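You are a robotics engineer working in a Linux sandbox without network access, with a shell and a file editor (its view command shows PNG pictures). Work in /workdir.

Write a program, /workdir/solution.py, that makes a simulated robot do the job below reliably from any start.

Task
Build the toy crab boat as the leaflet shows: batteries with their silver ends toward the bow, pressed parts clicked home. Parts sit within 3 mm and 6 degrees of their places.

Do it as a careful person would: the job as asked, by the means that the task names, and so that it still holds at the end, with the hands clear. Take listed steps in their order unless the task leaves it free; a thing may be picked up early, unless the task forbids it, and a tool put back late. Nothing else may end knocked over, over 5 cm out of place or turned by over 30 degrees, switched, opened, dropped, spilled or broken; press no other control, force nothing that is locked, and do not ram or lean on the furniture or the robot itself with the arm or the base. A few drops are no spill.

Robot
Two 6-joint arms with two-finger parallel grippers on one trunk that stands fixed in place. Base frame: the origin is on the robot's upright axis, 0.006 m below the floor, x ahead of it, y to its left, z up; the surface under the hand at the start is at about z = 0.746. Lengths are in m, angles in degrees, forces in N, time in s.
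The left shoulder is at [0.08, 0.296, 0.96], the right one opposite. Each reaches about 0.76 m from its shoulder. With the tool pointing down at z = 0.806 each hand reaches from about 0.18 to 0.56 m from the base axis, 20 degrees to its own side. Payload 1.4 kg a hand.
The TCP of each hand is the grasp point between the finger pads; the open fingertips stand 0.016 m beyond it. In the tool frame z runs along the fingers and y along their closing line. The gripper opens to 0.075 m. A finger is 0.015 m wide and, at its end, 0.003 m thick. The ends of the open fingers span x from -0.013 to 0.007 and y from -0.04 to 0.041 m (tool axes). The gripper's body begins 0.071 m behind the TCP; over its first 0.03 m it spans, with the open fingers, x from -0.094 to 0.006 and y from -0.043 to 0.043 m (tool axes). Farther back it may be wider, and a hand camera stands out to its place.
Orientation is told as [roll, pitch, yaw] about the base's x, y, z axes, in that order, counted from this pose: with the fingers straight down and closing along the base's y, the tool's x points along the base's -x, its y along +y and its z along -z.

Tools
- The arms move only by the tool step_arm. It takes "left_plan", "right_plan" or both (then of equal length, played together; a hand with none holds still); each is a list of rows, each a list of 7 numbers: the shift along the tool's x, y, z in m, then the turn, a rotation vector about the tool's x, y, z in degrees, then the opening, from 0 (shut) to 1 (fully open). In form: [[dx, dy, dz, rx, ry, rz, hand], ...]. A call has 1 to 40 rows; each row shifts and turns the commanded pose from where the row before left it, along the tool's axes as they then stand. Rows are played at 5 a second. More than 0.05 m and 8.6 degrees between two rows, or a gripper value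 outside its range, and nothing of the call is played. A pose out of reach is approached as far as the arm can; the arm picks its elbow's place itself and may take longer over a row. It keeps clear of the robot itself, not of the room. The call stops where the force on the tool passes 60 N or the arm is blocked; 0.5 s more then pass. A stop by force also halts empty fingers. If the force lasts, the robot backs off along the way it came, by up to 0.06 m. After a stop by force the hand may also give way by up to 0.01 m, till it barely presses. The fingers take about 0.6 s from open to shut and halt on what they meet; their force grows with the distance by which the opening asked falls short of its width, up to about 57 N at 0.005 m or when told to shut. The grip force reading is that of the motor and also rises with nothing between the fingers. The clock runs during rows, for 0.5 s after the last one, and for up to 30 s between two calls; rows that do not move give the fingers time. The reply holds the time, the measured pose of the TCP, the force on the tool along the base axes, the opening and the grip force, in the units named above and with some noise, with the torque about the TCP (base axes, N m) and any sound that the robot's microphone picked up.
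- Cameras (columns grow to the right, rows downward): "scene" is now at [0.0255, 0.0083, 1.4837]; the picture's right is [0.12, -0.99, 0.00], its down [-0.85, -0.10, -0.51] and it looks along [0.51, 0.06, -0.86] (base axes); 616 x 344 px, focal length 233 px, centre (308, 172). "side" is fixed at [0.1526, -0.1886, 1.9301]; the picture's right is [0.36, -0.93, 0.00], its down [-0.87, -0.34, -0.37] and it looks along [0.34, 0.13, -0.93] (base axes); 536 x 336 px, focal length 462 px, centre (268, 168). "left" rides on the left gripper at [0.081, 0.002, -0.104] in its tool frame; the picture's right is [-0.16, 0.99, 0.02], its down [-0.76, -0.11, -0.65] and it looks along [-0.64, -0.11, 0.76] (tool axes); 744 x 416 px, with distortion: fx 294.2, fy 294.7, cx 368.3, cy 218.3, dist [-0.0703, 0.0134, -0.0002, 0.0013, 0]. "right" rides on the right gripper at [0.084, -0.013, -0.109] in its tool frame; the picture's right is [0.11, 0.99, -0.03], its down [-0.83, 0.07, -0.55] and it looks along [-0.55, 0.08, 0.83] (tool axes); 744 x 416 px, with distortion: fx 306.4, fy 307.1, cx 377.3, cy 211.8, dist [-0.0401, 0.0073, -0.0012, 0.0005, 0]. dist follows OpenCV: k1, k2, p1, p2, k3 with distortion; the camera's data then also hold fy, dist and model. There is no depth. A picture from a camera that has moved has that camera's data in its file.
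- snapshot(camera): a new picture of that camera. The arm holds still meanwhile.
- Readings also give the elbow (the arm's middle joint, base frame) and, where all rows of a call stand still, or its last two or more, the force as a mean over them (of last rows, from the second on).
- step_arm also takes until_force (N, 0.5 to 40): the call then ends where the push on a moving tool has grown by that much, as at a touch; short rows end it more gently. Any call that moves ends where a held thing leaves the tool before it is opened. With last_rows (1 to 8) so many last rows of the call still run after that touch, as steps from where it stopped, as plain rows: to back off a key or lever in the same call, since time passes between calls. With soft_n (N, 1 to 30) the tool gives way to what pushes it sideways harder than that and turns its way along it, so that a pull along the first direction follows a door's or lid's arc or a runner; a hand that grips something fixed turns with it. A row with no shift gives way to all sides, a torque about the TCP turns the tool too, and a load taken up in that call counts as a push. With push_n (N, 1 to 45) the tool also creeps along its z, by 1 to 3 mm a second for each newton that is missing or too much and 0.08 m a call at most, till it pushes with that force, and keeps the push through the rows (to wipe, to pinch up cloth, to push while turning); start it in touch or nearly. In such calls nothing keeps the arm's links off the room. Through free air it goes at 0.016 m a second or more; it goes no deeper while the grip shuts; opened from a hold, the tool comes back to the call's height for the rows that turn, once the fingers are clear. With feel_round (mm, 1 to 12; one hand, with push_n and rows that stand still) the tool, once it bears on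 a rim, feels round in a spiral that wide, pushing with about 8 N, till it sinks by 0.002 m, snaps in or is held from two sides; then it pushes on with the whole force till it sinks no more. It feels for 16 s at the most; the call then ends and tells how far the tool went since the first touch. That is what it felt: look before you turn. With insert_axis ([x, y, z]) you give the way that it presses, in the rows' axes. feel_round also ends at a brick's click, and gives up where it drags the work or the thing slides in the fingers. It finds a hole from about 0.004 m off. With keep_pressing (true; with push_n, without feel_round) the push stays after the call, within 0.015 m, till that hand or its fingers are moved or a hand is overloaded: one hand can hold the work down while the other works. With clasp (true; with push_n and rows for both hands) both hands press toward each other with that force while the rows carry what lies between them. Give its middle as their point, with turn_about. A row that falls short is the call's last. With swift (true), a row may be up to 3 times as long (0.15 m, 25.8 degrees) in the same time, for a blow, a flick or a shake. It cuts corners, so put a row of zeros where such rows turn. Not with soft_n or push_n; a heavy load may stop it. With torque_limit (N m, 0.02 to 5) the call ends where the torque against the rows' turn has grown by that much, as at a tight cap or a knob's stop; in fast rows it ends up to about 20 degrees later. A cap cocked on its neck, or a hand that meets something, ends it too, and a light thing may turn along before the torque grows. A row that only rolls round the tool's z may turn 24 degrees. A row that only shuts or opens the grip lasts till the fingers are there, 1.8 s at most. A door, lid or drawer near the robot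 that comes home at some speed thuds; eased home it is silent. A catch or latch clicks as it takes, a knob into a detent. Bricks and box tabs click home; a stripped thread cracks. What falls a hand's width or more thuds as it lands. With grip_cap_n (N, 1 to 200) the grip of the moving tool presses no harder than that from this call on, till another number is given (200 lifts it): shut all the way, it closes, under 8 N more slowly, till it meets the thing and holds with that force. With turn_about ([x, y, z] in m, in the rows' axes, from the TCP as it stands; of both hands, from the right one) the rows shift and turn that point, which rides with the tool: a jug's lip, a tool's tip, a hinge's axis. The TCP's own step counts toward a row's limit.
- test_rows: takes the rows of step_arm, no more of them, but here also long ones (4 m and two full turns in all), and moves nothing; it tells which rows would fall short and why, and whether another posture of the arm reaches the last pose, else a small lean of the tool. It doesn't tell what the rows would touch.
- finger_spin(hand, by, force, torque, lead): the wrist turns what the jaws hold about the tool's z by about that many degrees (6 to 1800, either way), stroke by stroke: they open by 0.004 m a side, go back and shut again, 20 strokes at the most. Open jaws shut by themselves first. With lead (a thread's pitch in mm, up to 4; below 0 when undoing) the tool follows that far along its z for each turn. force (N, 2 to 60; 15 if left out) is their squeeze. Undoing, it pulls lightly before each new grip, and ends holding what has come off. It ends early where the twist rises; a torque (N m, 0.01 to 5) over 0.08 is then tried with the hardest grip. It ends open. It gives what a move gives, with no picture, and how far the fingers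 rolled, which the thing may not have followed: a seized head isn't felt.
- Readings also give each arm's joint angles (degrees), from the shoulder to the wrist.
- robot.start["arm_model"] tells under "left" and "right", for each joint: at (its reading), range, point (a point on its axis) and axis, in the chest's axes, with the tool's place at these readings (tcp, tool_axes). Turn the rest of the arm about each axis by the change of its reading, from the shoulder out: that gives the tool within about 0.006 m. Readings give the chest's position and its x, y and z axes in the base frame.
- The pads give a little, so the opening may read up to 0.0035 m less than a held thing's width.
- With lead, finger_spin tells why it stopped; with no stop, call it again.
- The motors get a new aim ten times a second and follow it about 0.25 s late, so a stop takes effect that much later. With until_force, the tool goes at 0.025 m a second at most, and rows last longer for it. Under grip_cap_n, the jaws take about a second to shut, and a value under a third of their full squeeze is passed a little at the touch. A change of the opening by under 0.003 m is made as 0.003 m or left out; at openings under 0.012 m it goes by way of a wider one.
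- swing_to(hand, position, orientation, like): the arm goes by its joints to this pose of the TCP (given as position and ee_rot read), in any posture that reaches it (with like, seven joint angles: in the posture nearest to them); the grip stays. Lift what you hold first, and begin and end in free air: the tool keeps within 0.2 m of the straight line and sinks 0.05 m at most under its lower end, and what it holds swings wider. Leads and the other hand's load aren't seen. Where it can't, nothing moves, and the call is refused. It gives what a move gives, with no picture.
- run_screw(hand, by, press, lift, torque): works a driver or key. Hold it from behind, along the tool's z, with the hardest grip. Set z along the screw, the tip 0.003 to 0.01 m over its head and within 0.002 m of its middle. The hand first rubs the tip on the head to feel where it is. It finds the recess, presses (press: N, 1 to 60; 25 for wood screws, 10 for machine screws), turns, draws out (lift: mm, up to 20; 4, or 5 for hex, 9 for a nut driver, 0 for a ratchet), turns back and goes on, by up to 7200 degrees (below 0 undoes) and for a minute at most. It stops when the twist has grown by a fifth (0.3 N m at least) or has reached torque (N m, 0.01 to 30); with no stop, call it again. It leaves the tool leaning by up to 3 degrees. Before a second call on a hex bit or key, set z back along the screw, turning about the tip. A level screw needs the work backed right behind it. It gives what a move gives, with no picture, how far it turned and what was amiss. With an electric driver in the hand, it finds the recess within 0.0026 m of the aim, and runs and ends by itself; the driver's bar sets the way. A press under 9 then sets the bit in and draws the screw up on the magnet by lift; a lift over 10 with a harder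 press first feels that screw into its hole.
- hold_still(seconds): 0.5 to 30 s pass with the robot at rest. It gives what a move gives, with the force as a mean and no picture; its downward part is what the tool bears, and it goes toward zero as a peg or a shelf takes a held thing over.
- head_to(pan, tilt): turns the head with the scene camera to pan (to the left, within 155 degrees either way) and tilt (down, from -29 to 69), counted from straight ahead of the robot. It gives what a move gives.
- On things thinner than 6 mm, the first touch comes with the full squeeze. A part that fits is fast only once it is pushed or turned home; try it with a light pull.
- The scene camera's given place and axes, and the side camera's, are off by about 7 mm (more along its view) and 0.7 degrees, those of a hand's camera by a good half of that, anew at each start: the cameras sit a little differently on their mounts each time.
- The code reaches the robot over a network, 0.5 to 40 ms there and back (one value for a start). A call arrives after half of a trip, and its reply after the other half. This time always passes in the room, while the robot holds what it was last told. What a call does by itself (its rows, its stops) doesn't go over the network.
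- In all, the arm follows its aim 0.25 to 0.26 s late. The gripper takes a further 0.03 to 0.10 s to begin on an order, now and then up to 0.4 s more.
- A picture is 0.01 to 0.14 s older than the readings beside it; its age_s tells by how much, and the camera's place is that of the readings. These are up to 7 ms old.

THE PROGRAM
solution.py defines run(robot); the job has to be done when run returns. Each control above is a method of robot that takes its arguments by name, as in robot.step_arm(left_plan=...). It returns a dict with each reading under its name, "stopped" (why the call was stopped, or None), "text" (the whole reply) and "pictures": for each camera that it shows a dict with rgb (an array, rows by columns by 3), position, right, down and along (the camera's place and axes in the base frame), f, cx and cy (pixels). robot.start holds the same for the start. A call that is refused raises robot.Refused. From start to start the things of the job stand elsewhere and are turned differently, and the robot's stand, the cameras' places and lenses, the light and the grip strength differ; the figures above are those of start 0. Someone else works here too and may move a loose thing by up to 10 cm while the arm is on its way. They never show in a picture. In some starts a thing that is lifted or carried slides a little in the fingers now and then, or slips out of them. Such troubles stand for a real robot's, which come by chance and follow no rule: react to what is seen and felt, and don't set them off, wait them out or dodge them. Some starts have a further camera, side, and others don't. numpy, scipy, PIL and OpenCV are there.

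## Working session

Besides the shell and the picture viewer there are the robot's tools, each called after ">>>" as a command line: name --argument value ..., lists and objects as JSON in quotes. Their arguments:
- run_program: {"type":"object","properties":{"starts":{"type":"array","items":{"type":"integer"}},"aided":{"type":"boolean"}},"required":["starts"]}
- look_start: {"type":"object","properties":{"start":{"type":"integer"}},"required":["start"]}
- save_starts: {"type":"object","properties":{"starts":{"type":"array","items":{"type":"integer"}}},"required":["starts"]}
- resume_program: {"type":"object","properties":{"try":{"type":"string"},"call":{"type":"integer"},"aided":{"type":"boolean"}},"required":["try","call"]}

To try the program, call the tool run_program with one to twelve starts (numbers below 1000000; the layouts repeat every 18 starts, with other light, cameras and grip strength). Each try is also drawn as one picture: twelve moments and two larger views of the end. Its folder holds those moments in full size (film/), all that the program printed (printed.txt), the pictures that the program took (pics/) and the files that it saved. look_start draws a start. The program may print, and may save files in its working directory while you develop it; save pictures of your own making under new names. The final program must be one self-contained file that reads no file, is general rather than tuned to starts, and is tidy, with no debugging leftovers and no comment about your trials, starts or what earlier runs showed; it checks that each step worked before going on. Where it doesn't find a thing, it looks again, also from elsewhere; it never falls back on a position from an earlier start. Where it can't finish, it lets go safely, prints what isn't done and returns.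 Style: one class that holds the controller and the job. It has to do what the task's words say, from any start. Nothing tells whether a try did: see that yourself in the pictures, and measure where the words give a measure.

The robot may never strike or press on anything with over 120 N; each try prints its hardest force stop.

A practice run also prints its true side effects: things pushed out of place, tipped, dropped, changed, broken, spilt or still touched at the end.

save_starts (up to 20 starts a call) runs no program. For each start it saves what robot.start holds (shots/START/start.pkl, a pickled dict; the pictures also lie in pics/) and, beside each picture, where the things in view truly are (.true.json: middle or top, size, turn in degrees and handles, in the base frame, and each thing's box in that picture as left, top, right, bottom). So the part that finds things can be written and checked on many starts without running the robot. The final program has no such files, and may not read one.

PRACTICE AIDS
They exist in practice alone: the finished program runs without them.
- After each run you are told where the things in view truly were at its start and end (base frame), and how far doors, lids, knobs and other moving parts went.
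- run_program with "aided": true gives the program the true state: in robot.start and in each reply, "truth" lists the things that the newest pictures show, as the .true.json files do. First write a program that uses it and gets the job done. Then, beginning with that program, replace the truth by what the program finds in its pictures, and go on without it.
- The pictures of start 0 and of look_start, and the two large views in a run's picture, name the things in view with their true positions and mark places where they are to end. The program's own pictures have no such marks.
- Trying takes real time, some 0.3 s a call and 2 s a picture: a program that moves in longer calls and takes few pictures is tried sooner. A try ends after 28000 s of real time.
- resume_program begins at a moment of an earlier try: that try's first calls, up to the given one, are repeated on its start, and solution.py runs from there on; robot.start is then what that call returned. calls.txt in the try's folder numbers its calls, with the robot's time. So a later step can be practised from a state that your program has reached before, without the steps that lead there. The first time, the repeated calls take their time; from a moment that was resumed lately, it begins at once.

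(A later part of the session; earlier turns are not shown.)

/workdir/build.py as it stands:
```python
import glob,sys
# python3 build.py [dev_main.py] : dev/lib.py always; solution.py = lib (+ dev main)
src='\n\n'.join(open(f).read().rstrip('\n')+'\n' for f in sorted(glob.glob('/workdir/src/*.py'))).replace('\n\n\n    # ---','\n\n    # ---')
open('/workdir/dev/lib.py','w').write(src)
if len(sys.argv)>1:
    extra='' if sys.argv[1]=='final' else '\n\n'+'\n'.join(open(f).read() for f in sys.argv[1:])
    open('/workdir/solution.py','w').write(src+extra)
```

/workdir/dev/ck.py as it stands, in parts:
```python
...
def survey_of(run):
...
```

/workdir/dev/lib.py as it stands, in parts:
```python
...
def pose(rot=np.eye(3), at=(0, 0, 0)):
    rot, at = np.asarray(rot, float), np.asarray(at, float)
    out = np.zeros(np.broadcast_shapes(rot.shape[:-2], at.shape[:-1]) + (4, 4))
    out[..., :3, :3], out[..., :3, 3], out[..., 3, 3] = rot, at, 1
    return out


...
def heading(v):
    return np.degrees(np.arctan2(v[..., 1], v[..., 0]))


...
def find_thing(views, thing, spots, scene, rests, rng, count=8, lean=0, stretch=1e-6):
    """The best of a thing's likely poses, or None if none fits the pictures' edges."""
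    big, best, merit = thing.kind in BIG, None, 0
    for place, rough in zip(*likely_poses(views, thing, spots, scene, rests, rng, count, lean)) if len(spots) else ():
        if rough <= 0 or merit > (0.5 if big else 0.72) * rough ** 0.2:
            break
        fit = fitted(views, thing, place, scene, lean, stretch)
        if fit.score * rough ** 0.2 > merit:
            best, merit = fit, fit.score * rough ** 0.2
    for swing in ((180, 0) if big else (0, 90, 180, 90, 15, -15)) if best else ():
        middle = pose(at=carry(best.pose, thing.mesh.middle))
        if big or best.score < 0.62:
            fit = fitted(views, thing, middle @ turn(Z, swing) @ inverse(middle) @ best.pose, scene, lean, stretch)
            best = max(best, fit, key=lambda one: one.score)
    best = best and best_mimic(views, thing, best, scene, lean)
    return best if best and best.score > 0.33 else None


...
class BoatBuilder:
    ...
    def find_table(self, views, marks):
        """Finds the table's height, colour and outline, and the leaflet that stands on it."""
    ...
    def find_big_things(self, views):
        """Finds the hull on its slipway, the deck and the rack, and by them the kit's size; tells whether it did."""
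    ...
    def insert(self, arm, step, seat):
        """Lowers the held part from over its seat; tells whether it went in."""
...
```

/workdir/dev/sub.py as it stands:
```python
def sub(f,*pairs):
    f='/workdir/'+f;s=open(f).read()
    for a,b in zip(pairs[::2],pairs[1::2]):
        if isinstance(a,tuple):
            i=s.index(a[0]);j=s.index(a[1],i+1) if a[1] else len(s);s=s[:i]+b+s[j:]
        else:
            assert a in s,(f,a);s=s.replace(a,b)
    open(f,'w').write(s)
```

```bash
cd /workdir && cat src/35_shapes.py && ls runs/*/cal2.pkl | wc -l && ls runs/*/cal2.pkl | tr '\n' ' ' && cat dev/m_base.py dev/m_q.py
```

```text
# ---------------------------------------------------------------- the kit, at its nominal size

# Every shape has x toward the bow and z up, as it sits in the finished boat.
STATIONS = np.array([-180, -140, -100, -60, -20, 20, 50, 80, 110, 135, 155, 170, 180])
BEAM = np.array([46.0, 53.0, 55.5, 57.7, 57.6, 57.2, 54.8, 50.9, 43.2, 34.0, 23.3, 12.3, 2.3])


def waterline(z, breadth=1, inset=0, stern=-180, stem=180):
    x = stern + (STATIONS + 180) * (stem - stern) / 360
    port = np.stack(np.broadcast_arrays(x, np.maximum(BEAM * breadth - inset, 0.3), z), 1)
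    return np.vstack([port * (1, -1, 1), port[::-1]])


def hull_shape():
    floor, rim, stern, inside, wall = 25.5, 69.4, -180.1, -175.8, 3.9
    shell = [waterline(20, 0.632, 0, stern, 138), waterline(35.6, 0.885, 0, stern, 156.0),
             waterline(rim, 1.004, 0, stern, 179.6), waterline(rim, 1, wall, inside, 177.3),
             waterline(40, 9 / 10, wall, inside, 158), waterline(floor, 2 / 3, wall, inside, 140)]
    wide, slot, tall, bed, thick, kerb, high = 10.2, 7.4, 36.6, 29.1, 2.8, 2.6, 30.4
    saddle = [(0, floor), (wide, floor), (wide, tall), (slot, tall), (slot, bed), (0, bed)]
    post, pin, span, plate, contact, tab = 5.4, 2.7, 17.0, 26.8, 9.2, 40.6
    cells = (-66.2, -6.1)
    return [loft(shell, ["oxide", "blue", "wood", "wood", "wood"]),
            fence("black", -122.2, 36.5, 30.4, kerb, floor, high), fence("wood", 58.0, 60.2, 30.2, kerb, floor, high),
            *[slab("black", saddle, -thick, thick, shift(x + end) @ turn(Z, a) @ ALONG_Y, (9, floor + 1))
              for x in cells for end in (-span, span) for a in (90, -90)],
            *[block("steel", x + end, 0, 3 / 2, contact, floor, tab) for x in cells for end in (-plate, plate)],
            *[solid for x in (-165.4, 145.1) for solid in (rod("wood", post, floor, rim, shift(x)),
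                                                           peg("wood", x, 0, pin, rim, 77, 1))],
            peg("brass", -190.5, 0, 2.8, 40, 59.2, 1), block("brass", -188, 0, 16, 13.6, 35.7, 40.4)]


def slipway_shape():
    return [block("slipway", -17.7, 0, 344.9, 129.4, 0, 8.2), block("slipway", -177.8, 0, 12.1, 66.3, 8, 22.0),
            *[block("steel", -10.0, y, 23.7, 26.3, 0, 3.8) for y in (-78.6, 77.6)]]


def deck_shape():
    top, wall = 4.2, 2.8
    rail = np.interp(STATIONS, (-180, -20, 50, 110, 155, 180), (11.3, 11.3, 12.3, 16.0, 19.5, 21.9))
    tray = [waterline(0), waterline(top), waterline(rail), waterline(rail, 1, wall, wall - 180, 176),
            waterline(top, 1, wall, wall - 180, 176), waterline(top, 1, wall + 1, wall - 179, 173)]
    long, wide, frame, high = 35.3, 45.2, 2.2, 9.6
    foot, head, tall, notch, out, thick = 10.7, 7.8, 24.0, 17.1, 21.0, 2.3
    cheek = [(0, top), (foot, top), (head, tall), (4.1, tall), (2.7, notch), (0, notch)]
    return [loft(tray, ["brown", "white", "brown", "white", "wood"]),
            *[fence("black", x, long, wide, frame, top, high) for x in (-136.3, -96.2)],
            fence("white", -54.1, 32.3, 38.4, 3.2, top, 11.0),
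            *[slab("black", cheek, -thick, thick, shift(-13.1, y) @ turn(Z, a) @ ALONG_Y, (6, top + 4))
              for y in (-out, out) for a in (0, 180)],
            block("wood", 46.1, 0, 49.4, 43.2, top, 17.3), peg("brown", 94.1, 0, 2.9, top, 16.2, 1),
            rod("brown", 6.4, top, 19.3, shift(124.2)),
            *[rod("brown", 3.2, 1, top + 1 / 20, shift(x)) for x in (-165.3, 145.1)]]


def rack_shape():
    top, out = 6.2, 25.1
    post = shift(78.7, -24.6)
    return [block("wood", 0, 0, 200, 90, 0, top), rod("wood", 2.4, top, 15.7, shift(75.2, 25.1)),
            rod("wood", 5.4, top, 32.6, post), rod("wood", 3.3, top, 50, post),
            *[solid for x in (-82.3, -48.3) for y in (-out, out) for solid in (
                block("wood", x, y, 6, 15, top, 9), *[block("wood", x, y + d, 6, 3, top, 17.9) for d in (-9, 9)])],
            *[block("wood", x, 0, 3.8, 36.1, top, 9.2) for x in (-2.4, 20.4)]]


def ballast_shape():
    return [block("lead", 0, 0, 53.6, 23.6, 0, 15.3)]


def motor_shape():
    wide, tall, radius, axle = 23.7, 17.4, 3.1, shift(z=9) @ ALONG_X
    return [cushion("steel", -3.5, 20.4, wide, tall, radius), cushion("red", 11.3, 9.4, wide, tall, radius),
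            rod("steel", 1, -22, -14, axle), rod("brass", 2.8, -25.9, -20.2, axle)]


def battery_shape():
    radius, end = 6.8, 24.2
    return [lathe(["cell", "steel"], [(radius, -end), (radius, 9.3), (radius, end)], ALONG_X)]


def rudder_shape():
    radius, bore, foot, thick, aft, crown, fore = 6.7, 3.0, 18.3, 1.8, -35.8, 40.1, -9.0
    blade = [(-30.8, 0), (fore, 0), (fore, 20), (-6, 20), (-6, crown), (-16.0, crown), (aft, 22.0), (aft, 4.1)]
    return [lathe("oxide", [(radius, foot), (radius, 42), (bore, 42), (bore, foot)], hollow=True),
            slab("oxide", blade, -thick, thick, ALONG_Y)]


def creel_shape():
    base, half, spring, top, end, hoop, band = 4, 15.0, 10.5, 26.7, 19.2, 6.0, 1.2
    arch = [(half * np.cos(a), spring + (top - spring) * np.sin(a)) for a in np.linspace(0, np.pi, 11)]
    ribs = np.array([hoop - band, hoop + band, end - 2 * band, end - 1 / 10, end])
    rings = [[(x, z, y) for x, z in [(half, base), *arch, (-half, base)]] for y in np.r_[-ribs[::-1], ribs]]
    return [block("brown", 0, 0, 28.9, 38.9, 0, base), loft(rings, ["net", "black"] * 4 + ["net"], ALONG_Y)]


def drum_shape():
    flange, inner, outer = 10.7, 14.5, 17.8
    return [rod("rope", 8.7, -inner, inner, ALONG_Y), rod("brass", 2.4, -26, 26, ALONG_Y),
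            rod("brass", flange, inner, outer, ALONG_Y), rod("brass", flange, -outer, -inner, ALONG_Y)]


def hatch_shape():
    under, top = 5.7, 8.3
    return [block("green", 0, 0, 25, 31, 0, under), block("green", 0, 0, 34.1, 40.0, under, top),
            rod("brass", 5.8, top, 18.9)]


def mast_shape():
    foot = 7.9
    return [lathe("spar", [(foot, 0), (foot, 14.9), (3.7, 18), (2.7, 125)]),
            rod("spar", 1.8, -26, 26, shift(z=97.4) @ ALONG_Y),
            lathe("white", [(2, 124), (4.2, 127), (4.1, 130), (2, 133)], facets=12)]


def ring_shape():
    a = np.arange(12) * np.pi / 6
    radius, half = 12.5, 5.1
    return [lathe([(["orange"] * 3 + ["white"] * 3) * 4],
                  np.c_[radius + 5.0 * np.cos(a), half + half * np.sin(a)], hollow=True)]


def wheelhouse_shape():
    long, wide, sill, lintel = 56.2, 50.2, 24.6, 35.3
    walls = {side: turn(Z, 90 * side) @ shift(wide / 2) for side in (1, -1)}
    return [fence(["white", "white", "shade", "white"], 0, long, wide, 3.3, 0, 41.8),
            *[pane("glass", y, 10.7, sill, lintel, shift(long / 2)) for y in (-14.5, 0, 14.5)],
            *[pane("glass", -13.5 * side, 18.3, sill, lintel, wall) for side, wall in walls.items()],
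            *[pane("brown", 13.0 * side, 15.5, 3.5, 34.5, wall) for side, wall in walls.items()]]


def roof_shape():
    under, top = 6.5, 10.2
    return [block("red", 0, 0, 49, 43, 0, under), block("red", 0, 0, 65.5, 55.5, under, top),
            rod("wood", 5.7, top, 22.2, shift(-16.1)),
            *[peg("brass", 20.1, y, 2.1, top, 18.5, 1 / 2) for y in (-18.0, 18.0)]]


def light_shape(paint):
    radius, glass, base = 6.6, 6.3, 3.9
    return [rod("black", radius, 0, base), lathe(paint, [(glass, base), (glass, 13.6), (2.8, 16.5)])]


def stack_shape():
    radius, bore, top = 10.7, 6.2, 35.0
    return [lathe(["yellow", "black", "black", "black", "yellow"],
                  [(radius, 0), (radius, 26.3), (radius, top), (bore, top), (bore, 0)], hollow=True)]


def twofold(axis, x=0, z=0):
    return shift(x, 0, z) @ turn(axis, [0, 180]) @ shift(-x, 0, -z)


def design(solids, twins=AS_IT_IS, axis=None, usual=1, mimics=AS_IT_IS):
    """A kind of thing: its shape, the turns that leave it looking the same, the axis of a round one,
    in how many ways it usually lies, and the turns that leave it with much the same outline."""
    return Record(solids=solids, twins=twins, axis=axis, usual=usual, mimics=mimics[1:])


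DESIGNS = {
    "hull on slipway": design(hull_shape() + slipway_shape()),
    "hull": design(hull_shape()),
    "slipway": design(slipway_shape()),
    "deck": design(deck_shape()),
    "rack": design(rack_shape()),
    "roof": design(roof_shape(), mimics=twofold(Z)),
    "wheelhouse": design(wheelhouse_shape(), mimics=pairs(twofold(X, z=20.9), turn(Z, [0, 90, 180, 270]))),
    "creel": design(creel_shape(), twofold(Z)),
    "hatch": design(hatch_shape(), twofold(Z), mimics=turn(Z, [0, 90])),
    "ballast": design(ballast_shape(), pairs(twofold(X, z=7.8), twofold(Z))),
    "battery": design(battery_shape(), axis=X, mimics=twofold(Z)),
    "ring": design(ring_shape(), twofold(X, z=5), Z),
    "rudder": design(rudder_shape(), usual=3),
    "stack": design(stack_shape(), axis=Z, mimics=twofold(X, z=17.5)),
    "drum": design(drum_shape(), twofold(Z), Y),
    "motor": design(motor_shape(), twofold(X, z=9), mimics=twofold(Z, 1.1)),
    "mast": design(mast_shape(), twofold(Z), usual=2),
    "red light": design(light_shape("red lamp"), axis=Z, usual=2),
    "green light": design(light_shape("green lamp"), axis=Z, usual=2),
}


def new_thing(kind, scale, place=None):
    made = DESIGNS[kind]
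    twins, mimics = (pose(turns[:, :3, :3], scale * turns[:, :3, 3]) for turns in (made.twins, made.mimics))
    thing = Record(kind=kind, mesh=mesh_of(made.solids, scale), twins=twins, mimics=mimics, axis=made.axis, pose=place,
                   sure=place is not None, fitted=kind == "hull", clicked=False, grips=None, moves=0)
    thing.rests = resting_poses(thing)
    return thing


def lookalikes(thing, step):
    """All turns that leave a thing looking the same, for a round one in steps of so many degrees."""
    return thing.twins if thing.axis is None else pairs(thing.twins, turn(thing.axis, np.arange(0, 360, step)))


def resting_poses(thing):
    """The ways in which a thing can lie on a level top, with its middle over the origin; the upright way first."""
    corners = thing.mesh.corners
    a, b, c = corners[thing.mesh.faces.T]
    volumes = dot(a, np.cross(b, c))
    centre = volumes @ (a + b + c) / 4 / volumes.sum()
    planes = ConvexHull(corners - centre).equations
    feet = -planes[:, :3] * planes[:, 3:]
    steady = -planes[(feet @ planes[:, :3].T + planes[:, 3]).max(1) < 1e-6, :3]
    ups, turns = [Z], lookalikes(thing, 10)[:, :3, :3]
    for way in (Y, -Y, X, -X, -Z):
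        up = steady[(steady @ way).argmax()]
        if angle(up, way) < 25 and angle((turns @ up)[:, None], np.array(ups)).min() > 35:
            ups.append(up)
    rests = np.array([pose(Rotation.align_vectors([Z], [up])[0].as_matrix()) for up in ups])
    middles = carry(rests, thing.mesh.middle)
    return shift(-middles[:, 0], -middles[:, 1], -carry(rests, corners)[..., 2].min(1)) @ rests
29
runs/012_start9/cal2.pkl runs/013_start0/cal2.pkl runs/013_start1/cal2.pkl runs/013_start10/cal2.pkl runs/013_start11/cal2.pkl runs/013_start12/cal2.pkl runs/013_start2/cal2.pkl runs/013_start3/cal2.pkl runs/013_start4/cal2.pkl runs/013_start5/cal2.pkl runs/013_start6/cal2.pkl runs/013_start7/cal2.pkl runs/013_start8/cal2.pkl runs/014_start13/cal2.pkl runs/014_start14/cal2.pkl runs/014_start15/cal2.pkl runs/014_start16/cal2.pkl runs/014_start17/cal2.pkl runs/034_start18/cal2.pkl runs/034_start20/cal2.pkl runs/034_start34/cal2.pkl runs/035_start21/cal2.pkl runs/035_start22/cal2.pkl runs/035_start23/cal2.pkl runs/035_start26/cal2.pkl runs/035_start27/cal2.pkl runs/035_start29/cal2.pkl runs/035_start31/cal2.pkl runs/035_start35/cal2.pkl import pickle,time,os,glob,sys,functools,copy
np.set_printoptions(precision=1,suppress=True,linewidth=200);cv2.setNumThreads(1)
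START=int(os.getcwd().split('start')[-1].split('_')[0]);T0=time.time();OUT=open('log.txt','w');DEV=Record(n=0,b=None,k=0,depth=0,pics=0,steps=17,truth={})
def P(*x): print('%4d %4.0f %4.0f'%(DEV.n,DEV.b.reply['t'] if DEV.b else 0,time.time()-T0)+' '*DEV.depth,*x,file=OUT,flush=True)
DEV.cap=1e9
class Skip(Exception): pass
class Spy:
    def __init__(s,r): s.r=r;s.start=r.start;s.Refused=r.Refused
    def __getattr__(s,k):
        def f(**kw):
            if DEV.n>DEV.cap and not any(a.held for a in DEV.b.arms.values()) and sys._getframe(3).f_code.co_name=='look_at': raise Skip
            try: r=getattr(s.r,k)(**kw)
            except s.r.Refused as e: P('REFUSED',k,e);raise
            DEV.n+=1
            if k=='snapshot':
                DEV.pics+=1;DEV.truth=r.get('truth') or []
            else:
                for l in r['text'].split('\n'):
                    if l and not l.startswith(('t:','left_','right_','chest','head pan','stops so far')) and 'joints allow' not in l: P('!',l[:200])
            return r
        return f
def crop(v,at,size,n,lines):
    a=np.array(at)-v.pose[:3,3];d=length(a);a=a/d;r=unit(np.cross(a,Z));W=pose(np.stack([r,np.cross(a,r),a],1),v.pose[:3,3]);f=n*d/size
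    y,x=np.mgrid[:n,:n];uv=to_pixels(v,carry(inverse(v.pose)@W,np.stack([(x-n/2)/f,(y-n/2)/f,1+0*x],-1))).astype(np.float32)
    im=(255*(cv2.remap(v.rgb,uv,None,cv2.INTER_CUBIC)/255)**.8).astype(np.uint8)
    for l in lines:
        if l.view is v:
            p=carry(inverse(W)@l.body.pose,l.edges.points)
            for q,w in zip(p[:,:2]/p[:,2:]*f+n/2,l.fit):
                if abs(q).max()<3000: cv2.circle(im,(int(q[0]*16),int(q[1]*16)),10,(255,0,255) if w<.25 else (0,255,255) if l.body is lines[0].body else (0,255,0),-1,cv2.LINE_AA,4)
    return im
def where(p): return '%s up%s hd%.0f'%(p.pose[:3,3],p.pose[2,:3],heading(p.pose[:3,0])) if p.pose is not None else None
def mv(p,m): return '%s c%.0f w%.0f%s op%s tilt %.0f>%.0f to%s'%(m.arm.hand,m.cost,m.width,' S'*(m.centre is None),round(m.opening),angle((p.pose@m.grip)[:3,2],-Z),angle((m.goal@m.grip)[:3,2],-Z),m.goal[:3,3])
def hook(name,before=None,after=None):
    if not hasattr(BoatBuilder,name): return
    f=getattr(BoatBuilder,name)
    def g(s,*a,**k):
        c=before and before(s,*a,**k);DEV.depth+=1;r=f(s,*a,**k);DEV.depth-=1
        if after: after(s,r,c,*a,**k)
        return r
    setattr(BoatBuilder,name,g)
def save(s,*a):
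    d={k:v for k,v in vars(s).items() if k not in('robot','reply','views','review')};keep=[(a,a.odds) for a in s.arms.values()]
    for a,_ in keep: a.odds=None
    pickle.dump(d,open('ck%d.pkl'%DEV.n,'wb'))
    for a,o in keep: a.odds=o
def slim(v): return Record(**{k:x for k,x in vars(v).items() if k not in('odds','code','grain','arms')})
def refit0(s,part,views,spread,base=None,held=False,**k):
    DEV.k+=1
    os.path.exists('fit%d.pkl'%DEV.n) or pickle.dump(Record(scale=s.scale,things=[(t.kind,t.pose,t is part,t is base,t.fitted) for t in s.scene() if t.kind!='leaflet'],views=[slim(v) for v in views],spread=spread,held=held),open('fit%d.pkl'%DEV.n,'wb'));return part.pose,[v.pose for v in views],base and base.pose
def refit1(s,r,c,part,views,spread,base=None,held=False,**k):
    m=carry(part.pose,part.mesh.middle*(1,1,.3));P('refit',(100*np.array(r.scores)).astype(int),r.counts.astype(int),'mv',m-carry(c[0],part.mesh.middle*(1,1,.3)),'%.1f'%apart(c[0],part.pose)[1],'c',*[carry(v.pose@inverse(p),m)-m for v,p in zip(views+[base],c[1]+[c[2]])] if base else '')
    os.path.exists('fit%d.jpg'%DEV.n) or cv2.imwrite('fit%d.jpg'%DEV.n,np.hstack([crop(v,m,min(2*part.mesh.radius+40,110 if part.kind!='deck' else 400),330,r.lines) for v in views])[...,::-1])
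hook('refit',refit0,refit1)
PL=open('plays.txt','w')
hook('play',lambda s,a,*x,**k:(a.joints,a.aim,sys._getframe(2).f_code.co_name),lambda s,r,c,a,*x,**k:print(DEV.n,c[2],a.hand,*np.r_[c[0],c[1],a.joints,a.aim,a.force,a.opening].round(3),file=PL,flush=True))
def capped(f):
    def g(s,p,st):
        DEV.cap=DEV.n+450
        try: r=f(s,p,st)
        except Skip: r=False
        DEV.cap=1e9;r or P('SKIPPED');return r or st.kind not in('deck','wheelhouse','roof') and not any(a.held for a in s.arms.values())
    return g
BoatBuilder.fit_part=capped(BoatBuilder.fit_part)
hook('search',lambda s,p,v,m,re:re==120 and setattr(DEV,'cap',min(DEV.cap,DEV.n+12)))
hook('inspect',None,lambda s,r,c,p,pl:p.sure or pickle.dump(([slim(v) for v in r],p.kind,pl),open('insp%d.pkl'%DEV.n,'wb')))
hook('fit_part',lambda s,p,st:(save(s),P('=====',st.kind)),lambda s,r,c,p,st:P('=====',st.kind,bool(r)))
hook('gather',lambda s:(save(s),P('===== gather')),lambda s,r,c:P('===== gather',True))
hook('pick',lambda s,p,m:(save(s),P('pick',p.kind,where(p),mv(p,m))),lambda s,r,c,p,m:P('picked',r,'op %.1f'%m.arm.opening,m.arm.squeeze))
hook('rake',lambda s,p,m:(save(s),P('RAKE',p.kind,m.arm.hand,'c%.0f'%m.cost,m.stroke[:2].round(),where(p))))
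hook('tamp',lambda s,p,st:(save(s),P('tamp')))
hook('swivel',lambda s,p,st:(save(s),P('swivel')),lambda s,r,*a:r or P('noswivel'))
hook('see_boat',lambda s,v,p:s.named('hull').pose,lambda s,r,c,v,p:(apart(c,s.named('hull').pose)[0]>3 or apart(c,s.named('hull').pose)[0]==0) and P('boat',(inverse(c)@s.named('hull').pose)[:3,3]))
hook('watch',lambda s,a,g,e,eyes:len(eyes),lambda s,r,c,a,g,e,eyes:len(eyes)>c or P('NOWATCH'))
hook('approach',None,lambda s,r,c,p,m,side:r is None and P('noappr'))
hook('fits_in',None,lambda s,r,c,*a:r or P('NOFIT'))
hook('see_grasp',lambda s,a,*x:(a.grasp,DEV.k),lambda s,r,c,a,*x:(not r or DEV.k-c[1]>9 or apart(c[0],a.grasp)[0]>4) and P('slid',r,DEV.k-c[1],np.array(apart(c[0],a.grasp))))
hook('holding',lambda s,a:a.held,lambda s,r,c,a:c and not r and P('LOST'))
hook('settle',lambda s,*a,**k:DEV.n,lambda s,r,c,*a,**k:(r>1.4 or DEV.n-c>5) and P('settle',DEV.n-c,'%.1f'%r))
hook('travel',None,lambda s,r,c,a,g:r or P('NO WAY',a.hand,s.posture(a),g))
hook('locate',None,lambda s,r,c,p:P('locate',r,where(p)))
hook('search',None,lambda s,r,c,p,v,m,re:P('search',re,len(v),r and '%.2f'%r.score))
def mis(s,p,st): return six_of(inverse(s.seat_of(p,st))@p.pose)*[1,1,1,57,57,57]
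hook('check_seat',None,lambda s,r,c,p,st,*v:P('misfit',mis(s,p,st),'' if p.sure else 'unsure'))
def off(s,a): return six_of(inverse(DEV.seat)@s.tool(a)@a.grasp)*[1,1,1,57,57,57]
hook('insert',lambda s,a,st,seat:setattr(DEV,'seat',seat),lambda s,r,c,a,st,seat:P('inserted',r,off(s,a),'entry %.1f'%(st.entry*s.scale)))
DEV.z=[]
hook('push',None,lambda s,r,c,a,pt,f,*x:DEV.z.append(round(-np.ravel(f)[-1])))
hook('press_home',lambda s,*a:DEV.z.clear(),lambda s,r,c,a,*x:P('pressed',s.clicks>0,np.array(DEV.z[-2:-1]),'op %.1f'%a.opening))
class U(pickle.Unpickler):
    def find_class(s,m,n): return Record if n=='BoatBuilder' else super().find_class(m,n)
def quick(b):
    R=U(open(glob.glob(f'/workdir/runs/01[234]_start{START}')[0]+'/b.pkl','rb')).load();b.scale,b.top,b.trunk=R.scale,R.top,R.trunk
    b.things=[t if t.kind=='leaflet' else Record(**{**vars(new_thing(t.kind,b.scale,t.pose)),'sure':t.sure}) for t in R.things]
    for h,a in b.arms.items():
        r=R.arms[h];a.root,a.faults,a.mount,a.white=r.root,r.faults,r.mount,r.white;b.swing(a,mirrored(h,PARKED));a.asked=0;a.odds=paint_odds(a.white)
def begin(robot,resume=None):
    if robot.start['t']>0: robot.start['pictures']=pickle.load(open('/workdir/shots/0/start.pkl','rb'))['pictures']
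    b=DEV.b=BoatBuilder(Spy(robot))
    if robot.start['t']>0:
        d,DEV.n,DEV.steps=[l for l in open('/workdir/dev/resume') if '_start%d '%START in l][-1].split();DEV.n=int(DEV.n);vars(b).update(pickle.load(open(f'/workdir/runs/{d}/ck{DEV.n}.pkl','rb')))
        for a in b.arms.values(): a.odds=paint_odds(a.white)
    elif START<18: quick(b)
    else: P('explored',b.explore(),'%.3f'%b.scale,[t.kind for t in b.things if t.kind!='leaflet' and not t.sure])
    b.trunk.mesh=TRUNK_MESH;return b
def run(robot):
    b=begin(robot);done=sum(bool(t.fitted) for t in b.things if t.kind not in('hull','leaflet'))
    if done+int(DEV.steps)<17: b.review=lambda:[]
    left=b.assemble(STEPS[done:done+int(DEV.steps)]);P('LEFT',len(left))
    for a in b.arms.values(): b.park(a)
```

```bash
cd /workdir && cat > dev/t16.py <<'EOF'
from ck import *
import lib,json
run=sys.argv[1]
b,V,M=survey_of(run)
b.rng=np.random.default_rng(int(sys.argv[2]) if len(sys.argv)>2 else 0)
b.find_table(V,M)
f=lib.fitted
def g(views,thing,place,scene,*a,**k):
    t=time.time();r=f(views,thing,place,scene,*a,**k);print(thing.kind,place[:3,3],'%.0f'%heading(place[:3,0]),'->',r.pose[:3,3],'%.0f'%heading(r.pose[:3,0]),'%.3f %.3f'%(r.score,r.grown),'%.1fs'%(time.time()-t));return r
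lib.fitted=g
l=lib.likely_poses
def h(*a,**k):
    t=time.time();r=l(*a,**k)
    for p,s in zip(*r): print('  cand',p[:3,3],'%.0f'%heading(p[:3,0]),'%.0f'%s)
    print('%.1fs'%(time.time()-t));return r
lib.likely_poses=h
b.find_big_things(V)
EOF
cd dev && timeout 550 python3 t16.py 043_start45 2>&1 | tail -50
```

```text
  cand [524.3 -66.9   0. ] -93 122582
  cand [525.4 -29.    0. ] 88 115052
  cand [524.2 -45.9   0. ] -93 107404
  cand [526.6  22.8   0. ] 88 99169
  cand [548.  -47.2   0. ] 75 94181
  cand [343.3 -21.    0. ] -95 86361
  cand [ 518.4 -128.3   -0. ] -91 86103
  cand [349.8  25.    0. ] 84 77896
3.6s
hull on slipway [524.3 -66.9   0. ] -93 -> [523.3 -58.2  -0. ] -93 0.694 1.029 0.6s
hull on slipway [522.9 -41.3  -0. ] 87 -> [522.5 -39.6   4. ] 87 0.272 1.009 0.6s
hull on slipway [523.3 -58.2  -0. ] -93 -> [523.3 -58.2   0. ] -93 0.696 1.029 0.6s
  cand [338.8 -29.5  -0. ] -96 77365
  cand [344.  -12.4  -0. ] -94 77300
  cand [344.5  23.1   0. ] 83 69968
  cand [345.2   9.9   0. ] -93 67886
  cand [341.   8.  -0.] 83 66147
  cand [348.5  79.1   0. ] 87 62676
  cand [339.6 -45.4  -0. ] 85 54456
  cand [344.1 -86.3  -0. ] -90 51431
2.7s
deck [338.8 -29.5  -0. ] -96 -> [342.8 -14.7  -2.1] -94 0.695 1.000 0.4s
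deck [342.6 -14.5  -2.1] 86 -> [343.5  -6.7  -0.9] 84 0.241 1.002 0.5s
deck [342.8 -14.7  -2.1] -94 -> [342.7 -14.7  -2.1] -94 0.704 1.000 0.5s
  cand [595.1 265.6  -0. ] -93 40216
  cand [595.  264.9   0. ] 86 38612
  cand [594.5 252.7   0. ] 90 32137
  cand [594.4 248.4   0. ] -92 31025
  cand [585.6 263.3   0. ] 107 27904
  cand [595.3 266.8   0. ] -71 26982
  cand [594.  293.3   0. ] 88 25807
  cand [593.  178.1   0. ] -89 16014
2.0s
rack [595.1 265.6  -0. ] -93 -> [595.5 265.2  -0.8] -92 0.673 1.000 0.3s
rack [595.9 265.5  -0.8] 88 -> [595.8 265.4  -1.2] 88 0.552 1.000 0.3s
rack [595.5 265.2  -0.8] -92 -> [595.5 265.2  -0.8] -92 0.672 1.000 0.3s
```

```bash
cd /workdir && python3 - <<'EOF'
import sys;sys.path.insert(0,'dev')
from sub import sub
sub('src/45_find.py','merit > (0.5 if big else 0.72) * rough ** 0.2','merit > 0.72 * rough ** 0.2')
EOF
python3 build.py && cat > dev/t17.py <<'EOF'
from ck import *
import lib,copy
for run in sys.argv[1:]:
    out=[]
    for seed in (1,2):
        b,V,M=survey_of(run)
        if not hasattr(b,'trunk') or not hasattr(b,'things'): print(run,'old');break
        b.rng=np.random.default_rng(seed)
        b.find_table(V,M)
        S=[];f=lib.find_thing
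        def g(*a,**k): r=f(*a,**k);S.append(r);return r
        lib.find_thing=g
        t=time.time();b.find_big_things(V);lib.find_thing=f
        out.append(' '.join('%s %.0f %.2f'%(r.pose[:2,3].round(),heading(r.pose[:3,0]),r.score) if r else '-' for r in S)+' %.0fs'%(time.time()-t))
    print(run,' | '.join(out),flush=True)
EOF
cd dev && (timeout 570 python3 t17.py 043_start45 034_start18 034_start20 034_start34 035_start21 035_start22 > /tmp/a.txt 2>&1 & timeout 570 python3 t17.py 035_start23 035_start26 035_start27 035_start29 035_start31 035_start35 > /tmp/b.txt 2>&1; wait); cat /tmp/a.txt /tmp/b.txt | cut -c1-230
```

```text
043_start45 [523. -58.] -93 0.70 [343. -15.] -94 0.70 [596. 265.] -92 0.67 16s | [523. -58.] -93 0.70 [343. -15.] -94 0.70 [596. 265.] -92 0.67 19s
034_start18 [544. -17.] -81 0.67 [335. -51.] 101 0.63 [534. 347.] -81 0.73 22s | [544. -17.] -81 0.67 [335. -51.] 101 0.63 [534. 347.] -81 0.73 23s
034_start20 [558.  69.] -75 0.71 [361.  49.] -72 0.72 [472. 470.] -98 0.66 17s | [558.  69.] -75 0.71 [361.  49.] -72 0.72 [472. 470.] -98 0.66 16s
034_start34 [505. -97.] -85 0.68 [ 346. -137.] -88 0.63 [515. 256.] -85 0.63 21s | [505. -97.] -85 0.68 [ 346. -137.] -88 0.63 [515. 256.] -85 0.63 19s
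035_start21 [563. -68.] -86 0.69 [391. -65.] -89 0.70 [585. 315.] -82 0.65 19s | [563. -68.] -86 0.69 [391. -65.] -89 0.70 [585. 315.] -82 0.65 20s
035_start22 [551. -11.] -78 0.69 [392. -52.] -70 0.65 [528. 370.] -79 0.71 19s | [551. -11.] -78 0.70 [392. -52.] -70 0.65 [528. 370.] -79 0.70 20s
035_start23 [ 546. -148.] -90 0.70 [ 356. -132.] -90 0.66 [592. 214.] -90 0.66 24s | [ 546. -148.] -90 0.71 [ 356. -132.] -90 0.66 [591. 214.] -90 0.66 23s
035_start26 [ 526. -171.] -87 0.72 [ 383. -217.] -83 0.69 [591. 242.] -99 0.70 17s | [ 526. -171.] -87 0.72 [ 383. -217.] -83 0.69 [591. 242.] -99 0.70 19s
035_start27 [524. -58.] -93 0.68 [343. -15.] -94 0.69 [596. 265.] -92 0.69 19s | [524. -58.] -93 0.68 [343. -15.] -94 0.69 [596. 265.] -92 0.69 19s
035_start29 [ 434. -317.] -105 0.70 [ 283. -303.] -109 0.57 [571.  18.] -105 0.66 18s | [ 434. -317.] -105 0.70 [ 283. -303.] -109 0.57 [571.  18.] -105 0.66 17s
035_start31 [ 544. -164.] -84 0.69 [ 371. -153.] -88 0.68 [523. 214.] -83 0.70 17s | [ 544. -164.] -84 0.69 [ 371. -153.] -88 0.68 [523. 214.] -83 0.70 18s
035_start35 [557. -91.] -93 0.70 [401. -91.] -94 0.66 [669. 300.] -99 0.75 20s | [557. -91.] -93 0.70 [401. -91.] -94 0.66 [669. 300.] -99 0.74 20s
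```

```bash
cd /workdir && cat src/64_handle.py
```

```text
    # ------------------------------------------------------------ taking and leaving parts

    def set_fingers(self, arm, opening, **options):
        arm.asked = opening
        self.play(arm, [arm.aim] * 4, **options)

    def holding(self, arm):
        """Whether the hand still has its part; keeps the part's pose up to date."""
        part = arm.held
        if part:
            part.pose = self.tool(arm) @ arm.grasp
            if arm.opening < min(arm.width - 4, 2.5):
                lowest = carry(part.pose, part.mesh.corners)[:, 2].min()
                part.pose = shift(z=ground_under(part.pose[None, :3, 3], self.others(part))[0][0] - lowest) @ part.pose
                part.sure, arm.held = False, None
        return bool(arm.held)

    def let_go(self, arm):
        """Opens the hand a little, then as wide as leaves it most room, and draws it back along its fingers."""
        self.holding(arm)
        arm.held = None
        way, obstacles = self.tool(arm) @ shift(z=[0, -8, -25, -BACK_OFF]), self.obstacles(arm)
        openings = np.clip(arm.width + np.array([24, 18, 12, 8, 5]), arm.opening + 5, FULL_OPENING)
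        rooms = [ball_room(obstacles, way, hand_balls(arm, opening), 10, False).min() for opening in openings]
        self.set_fingers(arm, openings[-1])
        self.set_fingers(arm, openings[np.argmax(rooms)])
        self.slide(arm, shift(z=2) @ self.tool(arm) @ shift(z=-BACK_OFF))

    def sight(self, arm, part):
        """Fits a part to a picture of the hand that is about to touch it, unless it is hidden there.

        Gives its pose as that arm reckons it, and how well it fits."""
        view, known = self.look(arm), part.pose
        reckoned = view.pose
        fit = self.refit(part, [view], upright_spread(known, 2, 0.7, 0.7, 4))
        if fit.counts[0] < 25:
            part.pose = known
            return known, 1
        return reckoned @ inverse(view.pose) @ part.pose, fit.scores[0]

    def reach(self, arm, tool, loose=1, pace=12):
        """Goes straight to a tool pose, and settles the pads there."""
        if apart(tool, self.tool(arm))[0] > 4:
            self.slide(arm, tool, pace)
        self.settle(arm, tool @ PAD, PAD, np.diag([1, 1, 0.6, 40, 40, 40]) / loose, 5)

    def approach(self, part, move, side):
        """Takes the hand to its place at a part from one side; gives the part's pose in the hand, or None."""
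        arm, start = move.arm, part.pose
        self.park(self.other(arm))
        arm.asked = move.opening
        if not self.travel(arm, solve_arm(arm.root, pose(at=BACK_OFF * side) @ start @ move.grip)):
            return None
        reckoned, score = self.sight(arm, part)
        far, turned = apart(part.pose @ move.grip, start @ move.grip)
        if score < 0.27 or far > 8 or turned > 12:
            part.pose, part.sure = start, False
            return None
        for back, loose in ((16, 2.5 if move.opening else 1.2), (0, 1), (0, 1)):
            if not back and reach_doubt(arm.joints) > 1:
                closer, score = self.sight(arm, part)
                reckoned = closer if 0.27 < score < 1 else reckoned
            self.reach(arm, pose(at=back * side) @ reckoned @ move.grip, loose)
        return inverse(self.tool(arm)) @ reckoned

    def pick(self, part, move):
        """Takes a part as planned and lifts it; tells whether the hand has it."""
        arm, grasp = move.arm, self.approach(part, move, -(part.pose @ move.grip)[:3, 2])
        if grasp is None:
            return False
        for squeeze in (7, 40):
            self.set_fingers(arm, 0, grip_cap_n=squeeze)
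        if move.centre is not None:
            line, centre = grasp[:3, :3] @ move.grip[:3, 1], carry(grasp, move.centre)
            grasp = pose(at=centre * (1, 0, 1)) @ nudge([0, 0, 0, *np.cross(line, Y)]) @ pose(at=-centre) @ grasp
        arm.held, arm.grasp, arm.first_grasp, arm.width, arm.match = part, grasp, grasp, move.width, 1
        if self.holding(arm) and (move.centre is None or -4.5 < arm.opening - move.width < 2.5):
            opening = arm.opening
            self.slide(arm, shift(z=LIFT) @ self.tool(arm))
            if self.holding(arm):
                if abs(arm.opening - opening) > 0.5:
                    self.see_grasp(arm, [self.look(arm)])
                    arm.match = 1
                return True
        part.sure = False
        self.let_go(arm)
        return False

    def see_grasp(self, arm, views, base=None):
        """Sees how the held part lies in the hand, whose own picture is the first; tells whether the part showed.

        A part that has slid between the pads is sought along them."""
        part, tool = arm.held, views[0].pose @ inverse(arm.mount)

        def guesses(doubt, grasps):
            return [(doubt, tool @ grasp, grasp_spread(part.mesh, grasp) / (1 if doubt else 5)) for grasp in grasps]

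        likely = guesses(0, [arm.first_grasp]) + guesses(0.05, [arm.grasp])
        if base and arm.match == 1:
            likely += guesses(0.12, arm.grasp @ part.mimics)
        sags = pose(at=np.outer(np.arange(5, min(part.mesh.radius, 45), 5), -unit(tool[2, :3] * (1, 0, 1))))
        slides = PAD @ nudge(self.rng.normal(size=(20, 6)) * (4, 0, 4, 0, 0.2, 0)) @ inverse(PAD)
        slides = np.vstack([sags, slides]) @ arm.grasp
        fit = self.best_fit(part, views, likely, base, True, guesses(0.12, slides), np.clip(0.8 * arm.match, 0.2, 0.3))
        arm.grasp, arm.match = arm.mount @ inverse(views[0].pose) @ part.pose, fit.score
        arm.first_grasp = arm.grasp if fit.doubt else arm.first_grasp
        return fit.score > 0.15

    def force_lead(self, arm, point, forces):
        """How far the aim has to be ahead of the joints for the hand to lean on a point with each force."""
        levers = np.degrees(jacobian(arm_frames(arm.root, self.posture(arm)), point)[:3]) / 1000
        return np.array(forces) @ levers / STIFFNESS

    def push(self, arm, point, forces, aim=None):
        """Leans on a point that the hand touches with one force after the other, on top of an aim."""
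        aims = (arm.joints if aim is None else aim) + self.force_lead(arm, point, forces)
        allowed = apart(tool_pose(arm.root, aims), tool_pose(arm.root, arm.joints))[0] < MOST_LEAD
        return self.play(arm, np.clip([arm.aim, *aims[allowed]], JOINT_LOW - 3, JOINT_HIGH + 3))

    def set_down(self, arm, goal):
        """Puts the held part on the table."""
        part = arm.held
        if self.travel(arm, solve_arm(arm.root, shift(z=LIFT) @ goal @ inverse(arm.grasp))) and self.holding(arm):
            planned = goal @ inverse(arm.grasp)
            self.see_grasp(arm, [self.look(arm)])
            if apart(planned @ arm.grasp, goal)[1] > 8:
                goal = shift(z=-carry(planned @ arm.grasp, part.mesh.corners)[:, 2].min()) @ planned @ arm.grasp
            self.slide(arm, shift(z=5) @ goal @ inverse(arm.grasp))
            self.settle(arm, shift(z=5) @ goal, arm.grasp, np.diag([.2, .2, .4, 50, 50, 10]), 4)
            self.slide(arm, shift(z=-2) @ goal @ inverse(arm.grasp), 4)
            self.push(arm, goal[:3, 3], [0 * Z])
            if self.holding(arm):
                self.let_go(arm)
                part.pose = levelled(part, part.pose)

    def rake(self, part, move):
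        """Slides a part over the table with the shut fingers."""
        arm = move.arm
        if self.approach(part, move, Z) is not None:
            start, tip = self.tool(arm), carry(self.tool(arm), FINGERTIP)
            forces = np.outer(np.arange(8) > 0, unit(move.stroke)) - 2.5 * Z
            postures = solve_arm(arm.root, pose(at=np.linspace(0, move.stroke, 8) - 3 * Z) @ start)
            self.glide(arm, postures + self.force_lead(arm, tip, forces), 3)
            gone = (carry(self.tool(arm), FINGERTIP) - tip) * (1, 1, 0)
            self.slide(arm, shift(z=LIFT) @ self.tool(arm))
            part.pose, part.sure = pose(at=0.7 * gone) @ part.pose, False

    # ------------------------------------------------------------ putting parts in

    def line_up(self, arm, step):
        """Sees the held part and its seat with both cameras; gives the seat as this arm reckons it, or None."""
        views = [self.look(arm), self.look(self.other(arm))]
        reckoned = views[0].pose
        if not self.holding(arm):
            return None
        self.see_boat(views, arm.held)
        seen, seat = self.see_grasp(arm, views, self.named(step.base)), self.seat_of(arm.held, step)
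        return reckoned @ inverse(views[0].pose) @ seat if seen and apart(seat, arm.held.pose)[1] < 25 else None

    def shoulder_arc(self, arm, point, rise):
        """The turn of the shoulder that raises a point by so much: its degrees and its pose."""
        frames = arm_frames(arm.root, self.posture(arm))
        degrees = rise / jacobian(frames, point)[2, 1]
        return degrees, frames[1] @ turn(Y, degrees) @ inverse(frames[1])

    def hover(self, arm, mouth, loose):
        """Settles the held part where the shoulder alone will take it down into its seat's mouth."""
        over = self.shoulder_arc(arm, mouth[:3, 3], 5)[1] @ mouth
        drift = (over - mouth)[:2, 3] / 5
        swing = np.clip(arm.held.mesh.radius * (arm.held.kind != "mast"), 15, 120) / 0.5
        allowed = np.diag([1 / 0.4, 1 / 0.4, 1 / 2.5, max(swing / 3, 30), max(swing / 3, 30), swing]) / loose
        allowed[:2, 2] = -drift * allowed[0, 0]
        return self.settle(arm, over, arm.grasp, allowed)

    def height_over(self, arm, seat):
        return (self.tool(arm) @ arm.grasp - seat)[2, 3]

    def bow(self, arm, point, rise):
        """Raises or lowers a point by the shoulder alone, so that the other joints stay stuck where they are."""
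        shoulder, degrees = np.eye(6)[1], self.shoulder_arc(arm, point, rise)[0]
        lead = friction_lead(arm.joints, np.sign(degrees))[1]
        start = self.resting_aim(arm) * (1 - shoulder) + arm.joints * shoulder
        self.play(arm, start + np.outer(lead + degrees * np.array([0, .25, .5, .75, 1, 1]), shoulder))

    def twist_in(self, arm, seat):
        """Lowers the deck and twists it to and fro till it has sunk over both its pegs; tells whether it has."""
        self.bow(arm, seat[:3, 3], -self.height_over(arm, seat))
        aim, wrist, last = arm.aim, np.eye(6)[5], 0
        for twist in (0, *TWISTS):
            if self.height_over(arm, seat) > 2.5:
                self.push(arm, seat[:3, 3], -2 * Z, aim + np.outer([*np.linspace(last, twist, 4), twist], wrist))
                last = twist
        self.play(arm, [np.where(wrist, arm.joints, aim)])
        return self.height_over(arm, seat) < 3.4

    def insert(self, arm, step, seat):
        """Lowers the held part from over its seat; tells whether it went in."""
        if step.kind == "deck":
            return self.twist_in(arm, seat) or self.clicks > 0
        entry, point = step.entry * self.scale, seat[:3, 3]
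        self.bow(arm, point, entry - 4 - self.height_over(arm, seat))
        if self.height_over(arm, seat) > entry - 2:
            self.push(arm, point, np.outer([1, 2, 2], -Z), arm.aim)
        if step.drop + 2 < self.height_over(arm, seat) < entry - 1.5:
            self.slide(arm, shift(z=step.drop - self.height_over(arm, seat)) @ self.tool(arm), 3)
        if step.drop + 1 < self.height_over(arm, seat) < entry - 1.5 and not len(step.press):
            self.press_home(arm, (3,))
        return self.height_over(arm, seat) < entry - 1.5 or self.clicks > 0

    def press_home(self, arm, forces):
        """Presses down harder and harder, leaning a little the hand's way, till something clicks."""
        frames = arm_frames(arm.root, self.posture(arm))
        point = carry(frames[6], FINGERTIP)
        lean = unit(point - frames[3, :3, 3]) * (1, 1, 0)
        way, aim, last = lean * min(1, 0.18 / length(lean)) - Z, arm.aim, 0
        for force in forces:
            if not self.clicks:
                if not self.push(arm, point, np.outer([*np.linspace(last, force, 4)[1:], force], way), aim):
                    return
                last = force
        self.push(arm, point, np.outer(np.linspace(last, 0, 5)[1:], way), aim)

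    def watch(self, arm, goal, entry, eyes):
        """Takes the other hand's camera to where it sees the held part go to its goal, and adds that place to the eyes."""
        part, watcher, tool = arm.held, self.other(arm), goal @ inverse(arm.grasp)
        worker = [arm_bodies(arm_frames(arm.root, solve_arm(arm.root, place)), arm.opening, arm.mount, False)
                  for place in (shift(z=entry) @ tool, tool, tool @ shift(z=-BACK_OFF))]
        points = carry(shift(z=[0, entry + 5]) @ goal, surface_points(part.mesh, 40)[0]).reshape(-1, 3)
        watcher.asked = 0
        obstacles = obstacles_of(sum(worker, self.scene() + [self.trunk]))
        for _ in range(3):
            plan = plan_view(watcher, points, self.others(part) + worker[0], obstacles,
                             [(tool @ arm.mount)[:3, 3]] + eyes[-1:], 130 + 80 * (part.kind in BIG), self.rng)
            if plan.posture is not None and self.travel(watcher, plan.posture):
                eyes.append((self.tool(watcher) @ watcher.mount)[:3, 3])
                return
            self.park(watcher)

    def thread(self, arm, step, goal):
        """Lines the held part up and lowers it, again and again a little aside, till it goes in.

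        Gives how high over its seat it has come to rest, or None."""
        entry, obstacles, eyes, miss = step.entry * self.scale, obstacles_of(self.others(arm.held)), [], 0
        for attempt, asides in enumerate(PROBES):
            if (attempt % 2 == 0 or miss > 10) and self.holding(arm):
                self.watch(arm, goal, entry, eyes)
            for loose in (2, 1, 1, 1)[attempt > 0:]:
                seat, was = self.line_up(arm, step), self.tool(arm)
                if seat is None or not self.fits_in(arm, shift(z=step.drop + np.array([2, entry])) @ seat, obstacles):
                    return None
                mouth = shift(z=entry - 0.5) @ seat
                if apart(seat, was @ arm.grasp)[1] > 2.5:
                    self.slide(arm, shift(z=9) @ mouth @ inverse(arm.grasp), 4)
                miss = self.hover(arm, mouth, loose)
                far, turned = apart(was, self.tool(arm))
                if np.isinf(miss) or loose == 1 and miss < 2 and far * reach_doubt(arm.joints) < 4 and turned < 3:
                    break
            for aside in asides @ self.named("hull").pose[:3, :3].T:
                miss = self.hover(arm, pose(at=aside) @ mouth, 1) if aside.any() else miss
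                if miss > 10 or not self.holding(arm):
                    break
                if self.insert(arm, step, seat):
                    return self.height_over(arm, seat) if self.holding(arm) else None
                self.bow(arm, seat[:3, 3], 5)
        return None

    def seat(self, part, step, move):
        """Takes the held part to its seat, with the other hand's camera watching, and puts it in."""
        arm, entry, goal = move.arm, step.entry * self.scale, shift(z=-step.drop) @ move.goal
        if not (self.travel(arm, solve_arm(arm.root, shift(z=entry + 25) @ move.goal @ inverse(arm.grasp))) and self.holding(arm)):
            return
        self.slide(arm, shift(z=entry + 14) @ goal @ inverse(arm.grasp))
        height = self.thread(arm, step, goal)
        if height is None:
            self.slide(arm, shift(z=20) @ self.tool(arm))
            self.park(self.other(arm))
            return
        eyes = [arm, self.other(arm)]
        if len(step.press) and not self.clicks:
            self.park(eyes.pop())
            self.press_home(arm, (3, 7, 12, 18) + (26, 34, 42) * (part.kind in BIG))
        self.push(arm, goal[:3, 3], [-Z])
        self.let_go(arm)
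        self.check_seat(part, step, [self.look(one) for one in eyes], height > step.drop + 0.5)

    def fits_in(self, arm, places, obstacles):
        """Whether the hand reaches, and has room, with its part in all of these places."""
        tools = places @ inverse(arm.grasp)
        return (joint_room(solve_arm(arm.root, tools) - arm.faults[0]).min() > -1
                and ball_room(obstacles, tools, hand_balls(arm, arm.opening), 1).min() > -1)

    def tamp(self, part, step):
        """Presses a part that lies in its seat with the shut fingers, till it clicks."""
        for point in self.scale * step.press:
            if part.clicked or not self.engaged(part, step):
                return
            point = carry(inverse(self.seat_of(part, step)) @ self.goal_of(step), point)
            obstacles = obstacles_of(self.scene() + [self.trunk])
            move = cheapest(plan_tamp(arm, part, point, obstacles, self.rng) for arm in self.arms.values())
            if move:
                if self.approach(part, move, Z) is not None:
                    self.bow(move.arm, carry(part.pose, point), -5)
                    self.press_home(move.arm, (4, 10, 17, 25, 33, 40, 47))
                    self.slide(move.arm, shift(z=BACK_OFF) @ self.tool(move.arm))
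                self.check_seat(part, step, [self.look(move.arm)])

    def swivel(self, part, step):
        """Turns a part on its peg: the fingers lead it loosely by a flat and then shut on it; tells whether they could."""
        flat = Record(twins=AS_IT_IS, axis=None, grips=grips_of(part, self.scale, self.arms["left"], FLATS))
        obstacles = obstacles_of(self.others(part) + [self.trunk])
        for share in (1, 0.5):
            goal = part.pose @ turn(Z, share * heading((inverse(part.pose) @ self.seat_of(part, step))[:3, 0]))
            move = best_move(self.arms.values(), flat, part.pose, goal[None], 0, obstacles)
            grasp = self.approach(part, move, -(part.pose @ move.grip)[:3, 2]) if move else None
            if grasp is not None:
                arm, swing = move.arm, turn(Z, heading((inverse(part.pose) @ goal)[:3, 0]))
                tool, arm.width, part.pose = self.tool(arm) @ grasp @ swing @ move.grip, move.width, part.pose @ swing
                self.set_fingers(arm, move.width + 8)
                self.reach(arm, tool, 0.7, 4)
                self.set_fingers(arm, 0, grip_cap_n=10)
                self.let_go(arm)
                self.check_seat(part, step, [self.look(arm)])
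                return True
        return False

    def check_seat(self, part, step, views=(), felt_high=False):
        """Sees how a part lies at its seat; it counts as seated unless another pose fits the pictures clearly better."""
        part.clicked = len(step.press) > 0 and self.clicks > 0
        views = views if part.clicked else self.close_views(part, views)
        self.see_boat(views, part)
        seat, swivels = self.seat_of(part, step), part.kind in FLATS
        snug, loose = (upright_spread(seat, *spread) + swivel_spread(part.mesh, 0 * Z, Z, 8 * swivels)
                       for spread in ((0.5, 0.4, 0.5, 1), (2, 3, 6, 6)))
        guesses = [(0, seat, snug)] + [(0.02, seat @ turn(Z, way), snug) for way in SWINGS if swivels]
        if not part.clicked:
            goal = self.goal_of(step)
            guesses += [(0.07, shift(z=rise) @ seat, loose) for rise in (0, step.entry / 2)]
            guesses += [(-0.02 if felt_high else 0.02, place @ inverse(goal) @ seat, 4 * snug)
                        for place in goal @ cocked(part, step.entry)]
        part.sure = self.best_fit(part, views, guesses, self.named(step.base)).score > 0.25 or part.clicked
        part.pose = self.seat_of(part, step) if part.clicked else part.pose
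```

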